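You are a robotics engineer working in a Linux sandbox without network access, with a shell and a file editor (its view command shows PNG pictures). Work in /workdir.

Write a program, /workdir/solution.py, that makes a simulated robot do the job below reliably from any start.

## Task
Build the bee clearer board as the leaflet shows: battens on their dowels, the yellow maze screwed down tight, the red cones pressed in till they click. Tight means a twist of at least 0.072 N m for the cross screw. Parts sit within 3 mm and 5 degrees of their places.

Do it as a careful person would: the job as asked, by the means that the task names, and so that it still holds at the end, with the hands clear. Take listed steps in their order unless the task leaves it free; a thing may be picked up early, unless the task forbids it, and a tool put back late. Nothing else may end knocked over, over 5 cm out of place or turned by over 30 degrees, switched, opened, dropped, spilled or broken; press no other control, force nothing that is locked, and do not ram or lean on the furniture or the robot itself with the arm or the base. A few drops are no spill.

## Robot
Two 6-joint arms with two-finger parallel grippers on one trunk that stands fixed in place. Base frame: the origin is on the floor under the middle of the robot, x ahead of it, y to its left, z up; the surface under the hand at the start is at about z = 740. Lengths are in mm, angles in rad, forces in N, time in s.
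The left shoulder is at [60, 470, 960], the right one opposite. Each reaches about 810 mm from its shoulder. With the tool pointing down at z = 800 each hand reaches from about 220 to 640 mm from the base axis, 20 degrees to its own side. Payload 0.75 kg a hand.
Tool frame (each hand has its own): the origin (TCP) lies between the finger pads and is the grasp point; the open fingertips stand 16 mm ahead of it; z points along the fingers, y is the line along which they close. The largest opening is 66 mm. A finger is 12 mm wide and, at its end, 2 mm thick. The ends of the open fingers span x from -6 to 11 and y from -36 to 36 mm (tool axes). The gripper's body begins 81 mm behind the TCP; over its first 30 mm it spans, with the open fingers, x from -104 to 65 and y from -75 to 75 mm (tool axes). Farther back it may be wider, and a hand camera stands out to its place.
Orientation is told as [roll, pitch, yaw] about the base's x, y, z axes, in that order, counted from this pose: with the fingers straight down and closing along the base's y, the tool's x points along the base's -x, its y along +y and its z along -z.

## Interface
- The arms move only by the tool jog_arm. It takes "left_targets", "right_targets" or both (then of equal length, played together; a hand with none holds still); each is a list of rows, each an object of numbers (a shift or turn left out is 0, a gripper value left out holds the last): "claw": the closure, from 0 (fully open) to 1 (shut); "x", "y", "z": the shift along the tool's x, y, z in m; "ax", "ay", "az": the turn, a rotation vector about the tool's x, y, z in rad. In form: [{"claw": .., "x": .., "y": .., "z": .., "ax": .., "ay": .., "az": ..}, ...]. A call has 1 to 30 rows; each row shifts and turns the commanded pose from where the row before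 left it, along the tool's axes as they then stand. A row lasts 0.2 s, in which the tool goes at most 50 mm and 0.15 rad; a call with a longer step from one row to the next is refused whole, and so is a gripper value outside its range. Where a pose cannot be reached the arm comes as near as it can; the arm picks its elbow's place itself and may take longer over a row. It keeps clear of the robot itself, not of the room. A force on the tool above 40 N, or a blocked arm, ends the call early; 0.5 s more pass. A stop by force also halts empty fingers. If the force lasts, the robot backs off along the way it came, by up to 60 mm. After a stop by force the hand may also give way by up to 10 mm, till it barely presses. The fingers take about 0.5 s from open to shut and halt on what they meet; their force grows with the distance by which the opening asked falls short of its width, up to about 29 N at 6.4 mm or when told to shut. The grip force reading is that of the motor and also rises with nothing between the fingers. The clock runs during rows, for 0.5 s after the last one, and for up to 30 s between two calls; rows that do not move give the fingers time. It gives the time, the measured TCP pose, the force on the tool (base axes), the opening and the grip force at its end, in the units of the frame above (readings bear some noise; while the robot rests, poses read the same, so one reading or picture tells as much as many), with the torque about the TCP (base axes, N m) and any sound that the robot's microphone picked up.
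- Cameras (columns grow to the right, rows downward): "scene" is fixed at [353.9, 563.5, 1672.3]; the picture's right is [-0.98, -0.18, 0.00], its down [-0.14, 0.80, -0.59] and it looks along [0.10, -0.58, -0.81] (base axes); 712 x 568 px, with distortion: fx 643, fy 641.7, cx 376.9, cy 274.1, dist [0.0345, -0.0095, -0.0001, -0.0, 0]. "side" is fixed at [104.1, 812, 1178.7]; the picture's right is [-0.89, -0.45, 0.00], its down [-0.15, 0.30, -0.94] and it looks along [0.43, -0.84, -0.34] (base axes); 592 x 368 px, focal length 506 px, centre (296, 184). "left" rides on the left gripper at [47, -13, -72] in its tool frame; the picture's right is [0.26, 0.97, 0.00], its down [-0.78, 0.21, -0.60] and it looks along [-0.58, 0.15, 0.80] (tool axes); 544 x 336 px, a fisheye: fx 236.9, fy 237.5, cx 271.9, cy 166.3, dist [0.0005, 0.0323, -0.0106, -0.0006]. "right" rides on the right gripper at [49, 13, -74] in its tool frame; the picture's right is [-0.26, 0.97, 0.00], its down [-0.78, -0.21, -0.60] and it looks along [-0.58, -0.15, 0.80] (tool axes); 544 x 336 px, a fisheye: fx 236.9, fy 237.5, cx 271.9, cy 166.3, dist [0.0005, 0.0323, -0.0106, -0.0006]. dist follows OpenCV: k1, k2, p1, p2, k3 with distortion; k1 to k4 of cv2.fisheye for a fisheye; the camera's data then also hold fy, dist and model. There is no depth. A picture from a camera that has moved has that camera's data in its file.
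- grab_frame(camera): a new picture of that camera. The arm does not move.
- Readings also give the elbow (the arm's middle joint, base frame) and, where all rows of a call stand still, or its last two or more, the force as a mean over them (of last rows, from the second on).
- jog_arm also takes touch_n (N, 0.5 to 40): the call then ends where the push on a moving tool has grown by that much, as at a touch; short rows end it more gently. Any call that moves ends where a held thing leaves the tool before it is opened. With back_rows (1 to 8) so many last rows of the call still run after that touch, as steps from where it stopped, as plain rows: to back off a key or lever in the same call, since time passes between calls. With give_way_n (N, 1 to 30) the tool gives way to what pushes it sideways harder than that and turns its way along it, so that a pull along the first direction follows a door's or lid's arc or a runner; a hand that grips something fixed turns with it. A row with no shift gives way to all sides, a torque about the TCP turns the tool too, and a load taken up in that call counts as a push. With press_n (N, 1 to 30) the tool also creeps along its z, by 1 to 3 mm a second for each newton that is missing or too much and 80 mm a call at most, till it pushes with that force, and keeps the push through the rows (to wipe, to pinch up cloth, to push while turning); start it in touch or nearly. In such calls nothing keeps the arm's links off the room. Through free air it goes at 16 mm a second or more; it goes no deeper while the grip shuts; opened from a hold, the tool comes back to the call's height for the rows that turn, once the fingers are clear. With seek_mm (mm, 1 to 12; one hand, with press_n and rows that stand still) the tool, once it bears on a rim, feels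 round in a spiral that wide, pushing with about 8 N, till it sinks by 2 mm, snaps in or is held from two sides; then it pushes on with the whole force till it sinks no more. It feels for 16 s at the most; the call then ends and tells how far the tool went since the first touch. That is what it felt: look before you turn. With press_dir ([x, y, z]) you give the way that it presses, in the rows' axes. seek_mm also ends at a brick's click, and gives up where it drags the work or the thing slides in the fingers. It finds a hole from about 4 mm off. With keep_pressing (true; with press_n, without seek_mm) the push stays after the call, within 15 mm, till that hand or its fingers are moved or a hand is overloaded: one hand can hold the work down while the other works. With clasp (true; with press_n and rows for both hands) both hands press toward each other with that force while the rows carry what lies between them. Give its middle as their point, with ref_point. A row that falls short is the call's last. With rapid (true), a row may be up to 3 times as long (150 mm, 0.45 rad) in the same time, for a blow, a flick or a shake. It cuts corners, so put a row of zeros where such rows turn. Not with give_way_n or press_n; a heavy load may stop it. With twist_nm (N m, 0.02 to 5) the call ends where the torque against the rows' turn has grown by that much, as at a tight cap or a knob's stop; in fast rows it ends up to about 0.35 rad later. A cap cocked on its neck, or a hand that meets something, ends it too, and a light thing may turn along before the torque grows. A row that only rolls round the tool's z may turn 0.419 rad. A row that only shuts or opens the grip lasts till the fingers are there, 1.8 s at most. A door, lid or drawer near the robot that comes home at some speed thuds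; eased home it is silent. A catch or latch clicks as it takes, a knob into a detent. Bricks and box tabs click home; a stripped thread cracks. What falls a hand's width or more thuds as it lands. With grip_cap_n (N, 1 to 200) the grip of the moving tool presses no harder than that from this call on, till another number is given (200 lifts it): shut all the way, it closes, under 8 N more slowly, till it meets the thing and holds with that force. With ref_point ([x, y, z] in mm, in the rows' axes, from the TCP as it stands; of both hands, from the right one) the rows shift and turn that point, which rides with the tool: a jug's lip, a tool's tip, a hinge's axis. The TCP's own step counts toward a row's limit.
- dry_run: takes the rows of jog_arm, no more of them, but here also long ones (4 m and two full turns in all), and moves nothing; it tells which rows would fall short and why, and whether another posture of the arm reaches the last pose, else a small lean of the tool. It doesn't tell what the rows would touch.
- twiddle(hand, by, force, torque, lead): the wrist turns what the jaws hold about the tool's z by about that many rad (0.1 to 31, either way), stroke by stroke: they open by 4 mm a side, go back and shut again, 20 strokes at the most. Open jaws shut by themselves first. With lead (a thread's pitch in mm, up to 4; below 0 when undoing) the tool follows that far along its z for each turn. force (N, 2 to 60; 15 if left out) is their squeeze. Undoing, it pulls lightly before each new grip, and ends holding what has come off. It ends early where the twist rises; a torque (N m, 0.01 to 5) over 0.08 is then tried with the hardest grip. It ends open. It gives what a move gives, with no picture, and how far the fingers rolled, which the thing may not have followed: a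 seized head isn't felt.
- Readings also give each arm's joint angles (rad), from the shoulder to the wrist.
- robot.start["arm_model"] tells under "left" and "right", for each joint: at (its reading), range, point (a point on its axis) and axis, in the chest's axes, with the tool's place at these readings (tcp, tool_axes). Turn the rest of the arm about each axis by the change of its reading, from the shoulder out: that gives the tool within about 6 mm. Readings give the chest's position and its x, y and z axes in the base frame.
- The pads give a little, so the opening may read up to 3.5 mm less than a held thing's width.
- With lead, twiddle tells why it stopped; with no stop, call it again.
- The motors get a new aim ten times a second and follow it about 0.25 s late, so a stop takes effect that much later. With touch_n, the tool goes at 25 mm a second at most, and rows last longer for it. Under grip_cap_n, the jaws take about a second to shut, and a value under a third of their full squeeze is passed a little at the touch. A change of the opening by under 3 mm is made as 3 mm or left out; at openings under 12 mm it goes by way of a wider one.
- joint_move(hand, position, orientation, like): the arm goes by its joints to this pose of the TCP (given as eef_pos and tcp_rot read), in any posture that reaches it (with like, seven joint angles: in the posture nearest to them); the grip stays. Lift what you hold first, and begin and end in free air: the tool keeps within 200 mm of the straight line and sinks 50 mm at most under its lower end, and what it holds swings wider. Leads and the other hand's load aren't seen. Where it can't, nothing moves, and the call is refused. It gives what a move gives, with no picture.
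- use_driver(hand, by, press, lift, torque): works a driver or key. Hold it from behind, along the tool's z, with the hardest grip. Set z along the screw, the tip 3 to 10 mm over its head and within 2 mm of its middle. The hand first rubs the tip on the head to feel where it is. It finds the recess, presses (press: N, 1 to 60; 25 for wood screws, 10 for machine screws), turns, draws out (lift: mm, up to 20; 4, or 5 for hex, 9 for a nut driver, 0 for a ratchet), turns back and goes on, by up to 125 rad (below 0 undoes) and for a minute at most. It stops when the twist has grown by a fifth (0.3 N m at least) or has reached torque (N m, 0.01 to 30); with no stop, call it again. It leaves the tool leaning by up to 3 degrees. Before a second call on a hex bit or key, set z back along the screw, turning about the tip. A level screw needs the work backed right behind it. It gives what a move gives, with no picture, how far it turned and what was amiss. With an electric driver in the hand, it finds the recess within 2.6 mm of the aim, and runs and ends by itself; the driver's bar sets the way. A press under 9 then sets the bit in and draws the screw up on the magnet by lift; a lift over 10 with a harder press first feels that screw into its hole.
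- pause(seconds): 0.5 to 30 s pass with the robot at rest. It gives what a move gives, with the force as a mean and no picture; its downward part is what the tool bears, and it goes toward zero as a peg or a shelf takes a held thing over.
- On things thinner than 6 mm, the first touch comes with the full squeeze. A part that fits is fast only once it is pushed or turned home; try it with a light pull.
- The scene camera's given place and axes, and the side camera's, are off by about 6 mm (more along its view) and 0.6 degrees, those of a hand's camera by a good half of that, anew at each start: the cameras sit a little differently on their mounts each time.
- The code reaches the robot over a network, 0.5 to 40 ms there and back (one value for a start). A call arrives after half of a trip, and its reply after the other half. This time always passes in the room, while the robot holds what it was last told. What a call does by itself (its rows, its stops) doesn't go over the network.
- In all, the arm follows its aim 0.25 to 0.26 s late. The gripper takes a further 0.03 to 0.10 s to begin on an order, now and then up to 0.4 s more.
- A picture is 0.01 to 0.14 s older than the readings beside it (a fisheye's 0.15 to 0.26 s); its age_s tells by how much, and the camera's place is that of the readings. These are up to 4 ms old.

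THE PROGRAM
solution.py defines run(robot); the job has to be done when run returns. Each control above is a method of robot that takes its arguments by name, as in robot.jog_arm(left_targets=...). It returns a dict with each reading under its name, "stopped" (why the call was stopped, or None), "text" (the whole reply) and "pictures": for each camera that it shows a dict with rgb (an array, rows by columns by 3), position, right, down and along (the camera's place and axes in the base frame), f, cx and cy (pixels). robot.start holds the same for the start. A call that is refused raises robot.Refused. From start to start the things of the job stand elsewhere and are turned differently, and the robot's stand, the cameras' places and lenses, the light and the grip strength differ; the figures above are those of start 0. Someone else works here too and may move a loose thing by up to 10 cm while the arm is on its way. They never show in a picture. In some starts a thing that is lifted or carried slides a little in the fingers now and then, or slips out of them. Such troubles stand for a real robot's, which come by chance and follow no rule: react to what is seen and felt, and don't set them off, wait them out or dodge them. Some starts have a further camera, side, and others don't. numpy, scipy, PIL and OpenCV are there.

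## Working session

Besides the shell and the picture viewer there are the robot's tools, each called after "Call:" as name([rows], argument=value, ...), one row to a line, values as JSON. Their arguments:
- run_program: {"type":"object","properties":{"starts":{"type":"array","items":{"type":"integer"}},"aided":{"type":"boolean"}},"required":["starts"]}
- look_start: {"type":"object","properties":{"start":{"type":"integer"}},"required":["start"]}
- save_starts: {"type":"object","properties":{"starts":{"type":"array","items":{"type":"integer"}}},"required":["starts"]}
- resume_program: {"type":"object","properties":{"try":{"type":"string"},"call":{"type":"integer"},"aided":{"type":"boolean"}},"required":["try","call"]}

Start 0 reads:
time_s: 0.0
left_eef_pos: [287.5, 29.5, 1036.2]
left_tcp_rot: [0.021, 0.01, -0.005]
left_force: [0.3, -0.3, -0.6]
left_ft_torque: [0.01, -0.03, 0.02]
left_gripper_width: 66.0
left_gripper_force: 0.0
left_joint angles: [1.094, 0.538, 0.0, 0.871, 0.0, 1.758, 1.089]
left_elbow: [154.0, 287.9, 1187.0]
right_eef_pos: [362.3, -318.6, 1051.2]
right_tcp_rot: [-0.007, 0.016, 0.0]
right_force: [0.0, -0.2, 0.1]
right_ft_torque: [-0.03, 0.04, 0.02]
right_gripper_width: 66.0
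right_gripper_force: 0.1
right_joint angles: [0.464, -0.059, 0.0, 1.669, 0.002, 1.55, 0.463]
right_elbow: [97.1, -451.2, 1263.0]
chest position: [-0.0, -0.0, 960.0]
chest axes: [[1.0, 0.0, 0.0], [0.0, 1.0, 0.0], [0.0, 0.0, 1.0]]
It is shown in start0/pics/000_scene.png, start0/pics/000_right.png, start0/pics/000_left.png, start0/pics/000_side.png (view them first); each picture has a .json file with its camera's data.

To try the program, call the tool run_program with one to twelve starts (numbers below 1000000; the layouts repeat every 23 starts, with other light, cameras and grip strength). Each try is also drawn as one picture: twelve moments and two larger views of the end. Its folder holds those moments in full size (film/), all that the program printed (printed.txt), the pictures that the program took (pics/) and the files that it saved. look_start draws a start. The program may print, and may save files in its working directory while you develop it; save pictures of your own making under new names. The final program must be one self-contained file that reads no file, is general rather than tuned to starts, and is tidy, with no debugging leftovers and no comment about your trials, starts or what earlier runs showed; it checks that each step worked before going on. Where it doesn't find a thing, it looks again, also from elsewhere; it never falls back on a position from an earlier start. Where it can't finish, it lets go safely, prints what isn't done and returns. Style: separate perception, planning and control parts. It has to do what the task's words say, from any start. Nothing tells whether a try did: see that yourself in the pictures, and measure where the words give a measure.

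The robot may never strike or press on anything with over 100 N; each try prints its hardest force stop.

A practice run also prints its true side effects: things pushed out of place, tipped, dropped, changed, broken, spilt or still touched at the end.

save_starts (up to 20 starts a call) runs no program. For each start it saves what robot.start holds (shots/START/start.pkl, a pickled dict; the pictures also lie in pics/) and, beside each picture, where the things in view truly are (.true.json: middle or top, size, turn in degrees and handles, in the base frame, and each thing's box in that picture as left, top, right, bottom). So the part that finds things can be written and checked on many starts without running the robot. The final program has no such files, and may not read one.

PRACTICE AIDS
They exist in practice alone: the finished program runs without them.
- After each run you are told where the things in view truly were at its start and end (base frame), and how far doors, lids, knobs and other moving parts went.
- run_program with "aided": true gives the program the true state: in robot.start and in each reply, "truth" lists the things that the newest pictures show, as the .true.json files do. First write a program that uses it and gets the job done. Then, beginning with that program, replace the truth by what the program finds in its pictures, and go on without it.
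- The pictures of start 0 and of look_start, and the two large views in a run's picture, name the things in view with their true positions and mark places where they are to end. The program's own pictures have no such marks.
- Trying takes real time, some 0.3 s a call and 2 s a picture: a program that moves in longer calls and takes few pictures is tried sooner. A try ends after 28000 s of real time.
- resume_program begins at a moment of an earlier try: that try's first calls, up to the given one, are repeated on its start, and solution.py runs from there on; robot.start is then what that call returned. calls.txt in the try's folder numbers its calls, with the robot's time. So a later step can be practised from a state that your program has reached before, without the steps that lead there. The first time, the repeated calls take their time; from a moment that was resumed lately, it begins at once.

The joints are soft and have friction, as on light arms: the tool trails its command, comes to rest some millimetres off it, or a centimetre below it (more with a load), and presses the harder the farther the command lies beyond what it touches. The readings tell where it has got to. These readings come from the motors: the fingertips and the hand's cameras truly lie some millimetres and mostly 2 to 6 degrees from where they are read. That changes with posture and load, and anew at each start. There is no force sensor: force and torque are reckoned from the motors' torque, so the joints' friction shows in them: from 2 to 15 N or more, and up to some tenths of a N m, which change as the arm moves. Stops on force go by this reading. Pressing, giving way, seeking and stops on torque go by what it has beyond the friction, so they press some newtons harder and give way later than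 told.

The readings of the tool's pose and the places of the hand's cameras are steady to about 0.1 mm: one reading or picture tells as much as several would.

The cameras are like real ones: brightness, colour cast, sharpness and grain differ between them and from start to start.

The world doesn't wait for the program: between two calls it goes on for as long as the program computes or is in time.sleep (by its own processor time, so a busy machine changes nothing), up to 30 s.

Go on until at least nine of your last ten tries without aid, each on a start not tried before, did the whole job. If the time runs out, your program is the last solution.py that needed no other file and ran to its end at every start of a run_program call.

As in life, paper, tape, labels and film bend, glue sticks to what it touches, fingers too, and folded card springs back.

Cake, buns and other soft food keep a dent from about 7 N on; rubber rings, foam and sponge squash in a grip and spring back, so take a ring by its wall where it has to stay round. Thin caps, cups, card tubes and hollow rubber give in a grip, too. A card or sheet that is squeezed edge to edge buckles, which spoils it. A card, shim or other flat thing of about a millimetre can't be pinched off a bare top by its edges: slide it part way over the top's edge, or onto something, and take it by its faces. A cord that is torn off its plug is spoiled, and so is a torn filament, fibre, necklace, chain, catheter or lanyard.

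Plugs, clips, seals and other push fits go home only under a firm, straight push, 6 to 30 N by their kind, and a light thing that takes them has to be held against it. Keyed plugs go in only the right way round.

```bash
cd /workdir; ls -laR . | head -100; nproc; free -g; python3 -V; pip list 2>/dev/null
```

```text
.:
total 16
drwxr-xr-x  4 agent agent 4096 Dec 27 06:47 .
drwxr-xr-x 22 root  root  4096 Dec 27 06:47 ..
drwxr-xr-x  2 agent agent 4096 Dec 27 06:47 pics
drwxr-xr-x  3 agent agent 4096 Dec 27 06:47 start0

./pics:
total 8
drwxr-xr-x 2 agent agent 4096 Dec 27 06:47 .
drwxr-xr-x 4 agent agent 4096 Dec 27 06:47 ..

./start0:
total 12
drwxr-xr-x 3 agent agent 4096 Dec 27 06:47 .
drwxr-xr-x 4 agent agent 4096 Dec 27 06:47 ..
drwxr-xr-x 2 agent agent 4096 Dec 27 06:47 pics

./start0/pics:
total 1444
drwxr-xr-x 2 agent agent   4096 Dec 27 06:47 .
drwxr-xr-x 3 agent agent   4096 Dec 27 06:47 ..
-rw-r--r-- 1 agent agent    272 Jan  1  1970 000_left.json
-rw-r--r-- 1 agent agent 287619 Jan  1  1970 000_left.png
-rw-r--r-- 1 agent agent    276 Jan  1  1970 000_right.json
-rw-r--r-- 1 agent agent 295119 Jan  1  1970 000_right.png
-rw-r--r-- 1 agent agent    274 Jan  1  1970 000_scene.json
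-rw-r--r-- 1 agent agent 501948 Jan  1  1970 000_scene.png
-rw-r--r-- 1 agent agent    195 Jan  1  1970 000_side.json
-rw-r--r-- 1 agent agent 359756 Jan  1  1970 000_side.png
2
               total        used        free      shared  buff/cache   available
Mem:               3           0           3           0           0           3
Swap:              0           0           0
Python 3.13.15
```

View /workdir/start0/pics/000_scene.png

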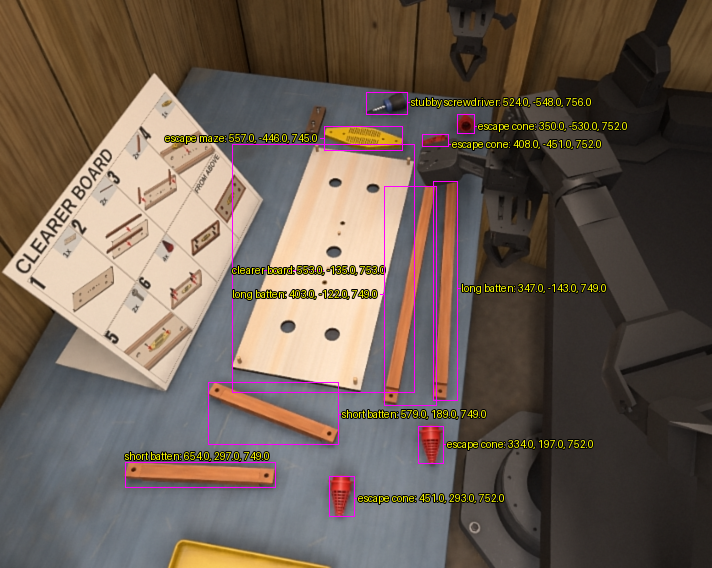

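View /workdir/start0/pics/000_right.png

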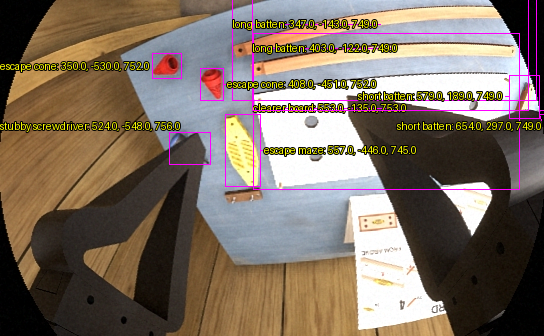

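View /workdir/start0/pics/000_left.png

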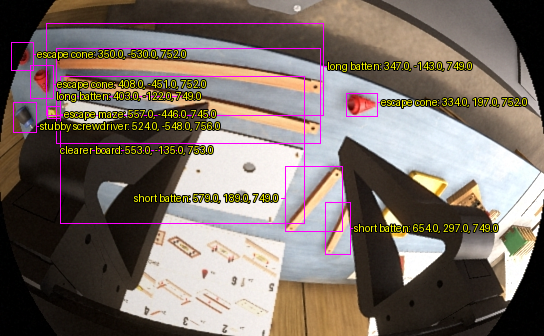

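View /workdir/start0/pics/000_side.png

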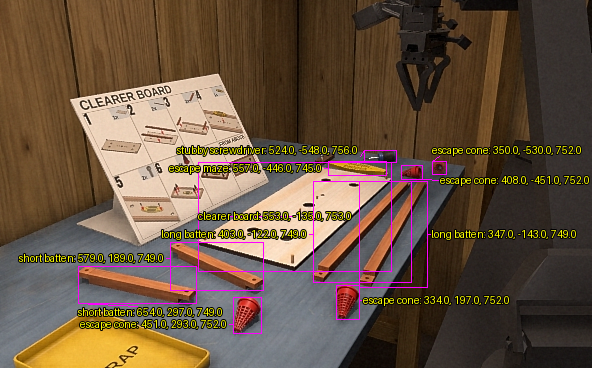

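Call:
save_starts(starts=[0,1,2,3,4,5,6,7,8,9,10,11,12,13,14,15,16,17,18,19])

```text
shots/0: start.pkl, pics/000_scene.true.json, pics/000_right.true.json, pics/000_left.true.json, pics/000_side.true.json
shots/1: start.pkl, pics/000_scene.true.json, pics/000_right.true.json, pics/000_left.true.json, pics/000_side.true.json
shots/2: start.pkl, pics/000_scene.true.json, pics/000_right.true.json, pics/000_left.true.json, pics/000_side.true.json
shots/3: start.pkl, pics/000_scene.true.json, pics/000_right.true.json, pics/000_left.true.json, pics/000_side.true.json
shots/4: start.pkl, pics/000_scene.true.json, pics/000_right.true.json, pics/000_left.true.json, pics/000_side.true.json
shots/5: start.pkl, pics/000_scene.true.json, pics/000_right.true.json, pics/000_left.true.json, pics/000_side.true.json
shots/6: start.pkl, pics/000_scene.true.json, pics/000_right.true.json, pics/000_left.true.json, pics/000_side.true.json
shots/7: start.pkl, pics/000_scene.true.json, pics/000_right.true.json, pics/000_left.true.json, pics/000_side.true.json
shots/8: start.pkl, pics/000_scene.true.json, pics/000_right.true.json, pics/000_left.true.json, pics/000_side.true.json
shots/9: start.pkl, pics/000_scene.true.json, pics/000_right.true.json, pics/000_left.true.json, pics/000_side.true.json
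shots/10: start.pkl, pics/000_scene.true.json, pics/000_right.true.json, pics/000_left.true.json, pics/000_side.true.json
shots/11: start.pkl, pics/000_scene.true.json, pics/000_right.true.json, pics/000_left.true.json, pics/000_side.true.json
shots/12: start.pkl, pics/000_scene.true.json, pics/000_right.true.json, pics/000_left.true.json, pics/000_side.true.json
shots/13: start.pkl, pics/000_scene.true.json, pics/000_right.true.json, pics/000_left.true.json, pics/000_side.true.json
shots/14: start.pkl, pics/000_scene.true.json, pics/000_right.true.json, pics/000_left.true.json, pics/000_side.true.json
shots/15: start.pkl, pics/000_scene.true.json, pics/000_right.true.json, pics/000_left.true.json, pics/000_side.true.json
shots/16: start.pkl, pics/000_scene.true.json, pics/000_right.true.json, pics/000_left.true.json, pics/000_side.true.json
shots/17: start.pkl, pics/000_scene.true.json, pics/000_right.true.json, pics/000_left.true.json, pics/000_side.true.json
shots/18: start.pkl, pics/000_scene.true.json, pics/000_right.true.json, pics/000_left.true.json, pics/000_side.true.json
shots/19: start.pkl, pics/000_scene.true.json, pics/000_right.true.json, pics/000_left.true.json, pics/000_side.true.json
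```

```bash
cd /workdir; cat start0/pics/*.json; python3 -c "
import numpy, scipy, PIL, cv2
print(numpy.__version__, scipy.__version__, PIL.__version__, cv2.__version__)
import pkgutil; print([m.name for m in pkgutil.iter_modules() if 'site-packages' in str(m.module_finder)])"; which gcc g++ cc
```

```text
{"position": [240.6, 15.9, 1108.6], "right": [-0.2516, 0.9676, 0.0233], "down": [0.7825, 0.1892, 0.5931], "along": [0.5695, 0.1675, -0.8048], "f": 236.9, "cx": 271.9, "cy": 166.3, "fy": 237.5, "dist": [0.0005, 0.0323, -0.0106, -0.0006], "model": "fisheye", "age_s": 0.231}{"position": [314.2, -305.5, 1125.8], "right": [0.2552, 0.9668, -0.0112], "down": [0.7847, -0.2004, 0.5866], "along": [0.5649, -0.1585, -0.8098], "f": 236.9, "cx": 271.9, "cy": 166.3, "fy": 237.5, "dist": [0.0005, 0.0323, -0.0106, -0.0006], "model": "fisheye", "age_s": 0.202}{"position": [353.9, 563.5, 1672.3], "right": [-0.9839, -0.1787, 0.0], "down": [-0.1448, 0.7972, -0.5861], "along": [0.1048, -0.5767, -0.8102], "f": 643.0, "cx": 376.9, "cy": 274.1, "fy": 641.7, "dist": [0.0345, -0.0095, -0.0001, -0.0, 0], "model": "radial", "age_s": 0.107}{"position": [104.1, 812.0, 1178.7], "right": [-0.8916, -0.4528, 0.0], "down": [-0.1545, 0.3042, -0.94], "along": [0.4256, -0.8381, -0.3411], "f": 505.5, "cx": 296.0, "cy": 184.0, "age_s": 0.131}2.3.5 1.16.1 12.3.0 4.12.0
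['OpenGL', 'PIL', 'absl', 'etils', 'fsspec', 'glfw', 'importlib_resources', 'mujoco', 'numpy', 'scipy', 'typing_extensions', 'zipp']which: no gcc in (/usr/local/sbin:/usr/local/bin:/usr/sbin:/usr/bin:/sbin:/bin)
which: no g++ in (/usr/local/sbin:/usr/local/bin:/usr/sbin:/usr/bin:/sbin:/bin)
which: no cc in (/usr/local/sbin:/usr/local/bin:/usr/sbin:/usr/bin:/sbin:/bin)
```

Call:
save_starts(starts=[20,21,22,23,24,25,26,27,28,29,30,31,32,33,34,35,36,37,38,39])

```text
shots/20: start.pkl, pics/000_scene.true.json, pics/000_right.true.json, pics/000_left.true.json, pics/000_side.true.json
shots/21: start.pkl, pics/000_scene.true.json, pics/000_right.true.json, pics/000_left.true.json, pics/000_side.true.json
shots/22: start.pkl, pics/000_scene.true.json, pics/000_right.true.json, pics/000_left.true.json, pics/000_side.true.json
shots/23: start.pkl, pics/000_scene.true.json, pics/000_right.true.json, pics/000_left.true.json, pics/000_side.true.json
shots/24: start.pkl, pics/000_scene.true.json, pics/000_right.true.json, pics/000_left.true.json, pics/000_side.true.json
shots/25: start.pkl, pics/000_scene.true.json, pics/000_right.true.json, pics/000_left.true.json, pics/000_side.true.json
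shots/26: start.pkl, pics/000_scene.true.json, pics/000_right.true.json, pics/000_left.true.json, pics/000_side.true.json
shots/27: start.pkl, pics/000_scene.true.json, pics/000_right.true.json, pics/000_left.true.json, pics/000_side.true.json
shots/28: start.pkl, pics/000_scene.true.json, pics/000_right.true.json, pics/000_left.true.json, pics/000_side.true.json
shots/29: start.pkl, pics/000_scene.true.json, pics/000_right.true.json, pics/000_left.true.json, pics/000_side.true.json
shots/30: start.pkl, pics/000_scene.true.json, pics/000_right.true.json, pics/000_left.true.json, pics/000_side.true.json
shots/31: start.pkl, pics/000_scene.true.json, pics/000_right.true.json, pics/000_left.true.json, pics/000_side.true.json
shots/32: start.pkl, pics/000_scene.true.json, pics/000_right.true.json, pics/000_left.true.json, pics/000_side.true.json
shots/33: start.pkl, pics/000_scene.true.json, pics/000_right.true.json, pics/000_left.true.json, pics/000_side.true.json
shots/34: start.pkl, pics/000_scene.true.json, pics/000_right.true.json, pics/000_left.true.json, pics/000_side.true.json
shots/35: start.pkl, pics/000_scene.true.json, pics/000_right.true.json, pics/000_left.true.json, pics/000_side.true.json
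shots/36: start.pkl, pics/000_scene.true.json, pics/000_right.true.json, pics/000_left.true.json, pics/000_side.true.json
shots/37: start.pkl, pics/000_scene.true.json, pics/000_right.true.json, pics/000_left.true.json, pics/000_side.true.json
shots/38: start.pkl, pics/000_scene.true.json, pics/000_right.true.json, pics/000_left.true.json, pics/000_side.true.json
shots/39: start.pkl, pics/000_scene.true.json, pics/000_right.true.json, pics/000_left.true.json, pics/000_side.true.json
```

```bash
cd /workdir; ls shots/0 shots/0/pics; cat shots/0/pics/000_scene.true.json; python3 -c "
import pickle, numpy as np
s=pickle.load(open('shots/0/start.pkl','rb'))
for k,v in s.items():
    if k=='pictures':
        for c,p in v.items():
            print(c,{a:(b.shape if hasattr(b,'shape') and b.ndim>1 else b) for a,b in p.items()})
    else: print(k,repr(v))
"
```

```text
shots/0:
pics
start.pkl

shots/0/pics:
000_left.json
000_left.png
000_left.true.json
000_right.json
000_right.png
000_right.true.json
000_scene.json
000_scene.png
000_scene.true.json
000_side.json
000_side.png
000_side.true.json
{"time_s": 0.0, "things": [{"name": "clearer board", "centre": [553.0, -135.0, 753.0], "size": [520.0, 210.0, 26.0], "yaw": -91.0, "tilt": 0, "foot_top_z": [740.0, 766.0], "box": [232, 144, 414, 392]}, {"name": "long batten", "centre": [347.0, -143.0, 749.0], "size": [520.0, 20.0, 18.0], "yaw": -86.0, "tilt": 0, "foot_top_z": [740.0, 758.0], "box": [433, 181, 457, 400]}, {"name": "short batten", "centre": [579.0, 189.0, 749.0], "size": [210.0, 20.0, 18.0], "yaw": -12.0, "tilt": 0, "foot_top_z": [740.0, 758.0], "box": [208, 382, 338, 444]}, {"name": "long batten", "centre": [403.0, -122.0, 749.0], "size": [520.0, 20.0, 18.0], "yaw": -91.0, "tilt": 0, "foot_top_z": [740.0, 758.0], "box":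 [384, 186, 436, 405]}, {"name": "short batten", "centre": [654.0, 297.0, 749.0], "size": [210.0, 20.0, 18.0], "yaw": -173.0, "tilt": 0, "foot_top_z": [740.0, 758.0], "box": [125, 462, 275, 487]}, {"name": "escape maze", "centre": [557.0, -446.0, 745.0], "size": [164.0, 56.0, 10.0], "yaw": -1.0, "tilt": 0, "foot_top_z": [740.0, 750.0], "box": [324, 126, 402, 150]}, {"name": "escape cone", "centre": [334.0, 197.0, 752.0], "size": [36.0, 36.0, 52.0], "yaw": 156.0, "tilt": 107, "foot_top_z": [722.0, 782.0], "box": [418, 426, 443, 463]}, {"name": "escape cone", "centre": [451.0, 293.0, 752.0], "size": [36.0, 36.0, 52.0], "yaw": 133.0, "tilt": 106, "foot_top_z": [724.0, 780.0], "box": [329, 476, 354, 516]}, {"name": "escape cone", "centre": [408.0, -451.0, 752.0], "size": [36.0, 36.0, 52.0], "yaw": -42.0, "tilt": 106, "foot_top_z": [724.0, 780.0], "box": [422, 134, 448, 146]}, {"name": "escape cone", "centre": [350.0, -530.0, 752.0], "size": [36.0, 36.0, 52.0], "yaw": -74.0, "tilt": 107, "foot_top_z": [727.0, 778.0], "box": [457, 114, 474, 133]}, {"name": "stubby screwdriver", "centre": [524.0, -548.0, 756.0], "size": [95.0, 36.0, 33.0], "yaw": 31.0, "tilt": 0, "foot_top_z": [740.0, 773.0], "handles": [[502.0, -562.0, 756.0]], "box": [366, 92, 407, 114]}]}stopped None
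text 'time_s: 0.0\nleft_eef_pos: [287.5, 29.5, 1036.2]\nleft_tcp_rot: [0.021, 0.01, -0.005]\nleft_force: [0.3, -0.3, -0.6]\nleft_ft_torque: [0.01, -0.03, 0.02]\nleft_gripper_width: 66.0\nleft_gripper_force: 0.0\nleft_joint angles: [1.094, 0.538, 0.0, 0.871, 0.0, 1.758, 1.089]\nleft_elbow: [154.0, 287.9, 1187.0]\nright_eef_pos: [362.3, -318.6, 1051.2]\nright_tcp_rot: [-0.007, 0.016, 0.0]\nright_force: [0.0, -0.2, 0.1]\nright_ft_torque: [-0.03, 0.04, 0.02]\nright_gripper_width: 66.0\nright_gripper_force: 0.1\nright_joint angles: [0.464, -0.059, 0.0, 1.669, 0.002, 1.55, 0.463]\nright_elbow: [97.1, -451.2, 1263.0]\nchest position: [-0.0, -0.0, 960.0]\nchest axes: [[1.0, 0.0, 0.0], [0.0, 1.0, 0.0], [0.0, 0.0, 1.0]]'
time_s 0.0
left_eef_pos [287.5, 29.5, 1036.2]
left_tcp_rot [0.021, 0.01, -0.005]
left_force [0.3, -0.3, -0.6]
left_ft_torque [0.01, -0.03, 0.02]
left_gripper_width 66.0
left_gripper_force 0.0
left_joint angles [1.094, 0.538, 0.0, 0.871, 0.0, 1.758, 1.089]
left_elbow [154.0, 287.9, 1187.0]
right_eef_pos [362.3, -318.6, 1051.2]
right_tcp_rot [-0.007, 0.016, 0.0]
right_force [0.0, -0.2, 0.1]
right_ft_torque [-0.03, 0.04, 0.02]
right_gripper_width 66.0
right_gripper_force 0.1
right_joint angles [0.464, -0.059, 0.0, 1.669, 0.002, 1.55, 0.463]
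right_elbow [97.1, -451.2, 1263.0]
chest position [-0.0, -0.0, 960.0]
chest axes [[1.0, 0.0, 0.0], [0.0, 1.0, 0.0], [0.0, 0.0, 1.0]]
scene {'position': array([ 353.9,  563.5, 1672.3]), 'right': array([-0.9839, -0.1787,  0.    ]), 'down': array([-0.1448,  0.7972, -0.5861]), 'along': array([ 0.1048, -0.5767, -0.8102]), 'f': 643.0, 'cx': 376.9, 'cy': 274.1, 'fy': 641.7, 'dist': array([ 0.0345, -0.0095, -0.0001, -0.    ,  0.    ]), 'model': 'radial', 'age_s': 0.107, 'rgb': (568, 712, 3)}
right {'position': array([ 314.2, -305.5, 1125.8]), 'right': array([ 0.2552,  0.9668, -0.0112]), 'down': array([ 0.7847, -0.2004,  0.5866]), 'along': array([ 0.5649, -0.1585, -0.8098]), 'f': 236.9, 'cx': 271.9, 'cy': 166.3, 'fy': 237.5, 'dist': array([ 0.0005,  0.0323, -0.0106, -0.0006]), 'model': 'fisheye', 'age_s': 0.202, 'rgb': (336, 544, 3)}
left {'position': array([ 240.6,   15.9, 1108.6]), 'right': array([-0.2516,  0.9676,  0.0233]), 'down': array([0.7825, 0.1892, 0.5931]), 'along': array([ 0.5695,  0.1675, -0.8048]), 'f': 236.9, 'cx': 271.9, 'cy': 166.3, 'fy': 237.5, 'dist': array([ 0.0005,  0.0323, -0.0106, -0.0006]), 'model': 'fisheye', 'age_s': 0.231, 'rgb': (336, 544, 3)}
side {'position': array([ 104.1,  812. , 1178.7]), 'right': array([-0.8916, -0.4528,  0.    ]), 'down': array([-0.1545,  0.3042, -0.94  ]), 'along': array([ 0.4256, -0.8381, -0.3411]), 'f': 505.5, 'cx': 296.0, 'cy': 184.0, 'age_s': 0.131, 'rgb': (368, 592, 3)}
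arm_model {'left': {'at': [1.09415, 0.53669, 0.00017, 0.87109, 0.00052, 1.75824, 1.08856], 'range': [[-3.05433, 3.05433], [-1.81514, 1.22173], [0.0, 0.0], [0.03491, 3.10669], [-3.05433, 3.05433], [-1.8326, 2.19911], [-3.05433, 3.05433]], 'point': [[60.0, 470.0, -48.1], [60.0, 470.0, 0.0], [60.0, 470.0, 0.0], [153.9, 288.2, 227.4], [244.4, 112.9, 259.8], [289.7, 25.2, 276.0], [288.5, 27.5, 171.3]], 'axis': [[0.0, 0.0, -1.0], [0.8885, 0.4588, 0.0], [0.0, 0.0, 0.0], [0.8885, 0.4588, 0.0], [-0.4527, 0.8768, -0.1622], [0.8886, 0.4587, -0.0005], [0.0117, -0.0216, 0.9997]], 'slides': [False, False, False, False, False, False, False], 'tcp': [287.4, 29.5, 76.4], 'tool_axes': [[-0.9999, 0.0048, 0.011], [0.005, 0.9998, 0.0215], [-0.0109, 0.0216, -0.9997]]}, 'right': {'at': [0.46391, -0.05864, 0.0, 1.66941, 0.00105, 1.54898, 0.46286], 'range': [[-3.05433, 3.05433], [-1.81514, 1.22173], [0.0, 0.0], [0.03491, 3.10669], [-3.05433, 3.05433], [-1.8326, 2.19911], [-3.05433, 3.05433]], 'point': [[60.0, -470.0, -48.0], [60.0, -470.0, 0.0], [60.0, -470.0, 0.0], [97.4, -451.3, 303.0], [276.2, -361.9, 295.0], [365.5, -317.1, 291.0], [363.8, -317.9, 186.3]], 'axis': [[0.0, 0.0, 1.0], [-0.4474, 0.8943, 0.0], [0.0, 0.0, 0.0], [-0.4474, 0.8943, 0.0], [0.8936, 0.4471, -0.04], [-0.4474, 0.8943, 0.001], [-0.0167, -0.0073, -0.9998]], 'slides': [False, False, False, False, False, False, False], 'tcp': [362.3, -318.6, 91.3], 'tool_axes': [[-0.9999, -0.0001, 0.0159], [-0.0002, 1.0, -0.0073], [-0.0159, -0.0073, -0.9998]]}}
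```

```bash
cd /workdir; mkdir -p v; cat > mont.py <<'E'
import sys,cv2,numpy as np
def mont(files,out,cols=3,scale=1.0):
    ims=[cv2.imread(f) if isinstance(f,str) else f for f in files]
    ims=[cv2.resize(i,None,fx=scale,fy=scale,interpolation=cv2.INTER_CUBIC if scale>1 else cv2.INTER_AREA) for i in ims]
    h=max(i.shape[0] for i in ims);w=max(i.shape[1] for i in ims)
    rows=(len(ims)+cols-1)//cols
    M=np.zeros((rows*h,cols*w,3),np.uint8)
    for k,i in enumerate(ims):
        M[(k//cols)*h:(k//cols)*h+i.shape[0],(k%cols)*w:(k%cols)*w+i.shape[1]]=i
        if isinstance(files[k],str): cv2.putText(M,files[k][-28:],((k%cols)*w+3,(k//cols)*h+12),0,0.42,(0,255,255),1)
    cv2.imwrite(out,M)
if __name__=='__main__':
    mont(sys.argv[4:],sys.argv[1],int(sys.argv[2]),float(sys.argv[3]))
E
python3 mont.py v/a.png 3 0.9 shots/{1,2,3,4,5,6}/pics/000_scene.png
python3 mont.py v/b.png 1 2.4 shots/0/pics/000_scene.png; python3 mont.py v/c.png 1 3 shots/0/pics/000_side.png
```

```text
(no output)
```

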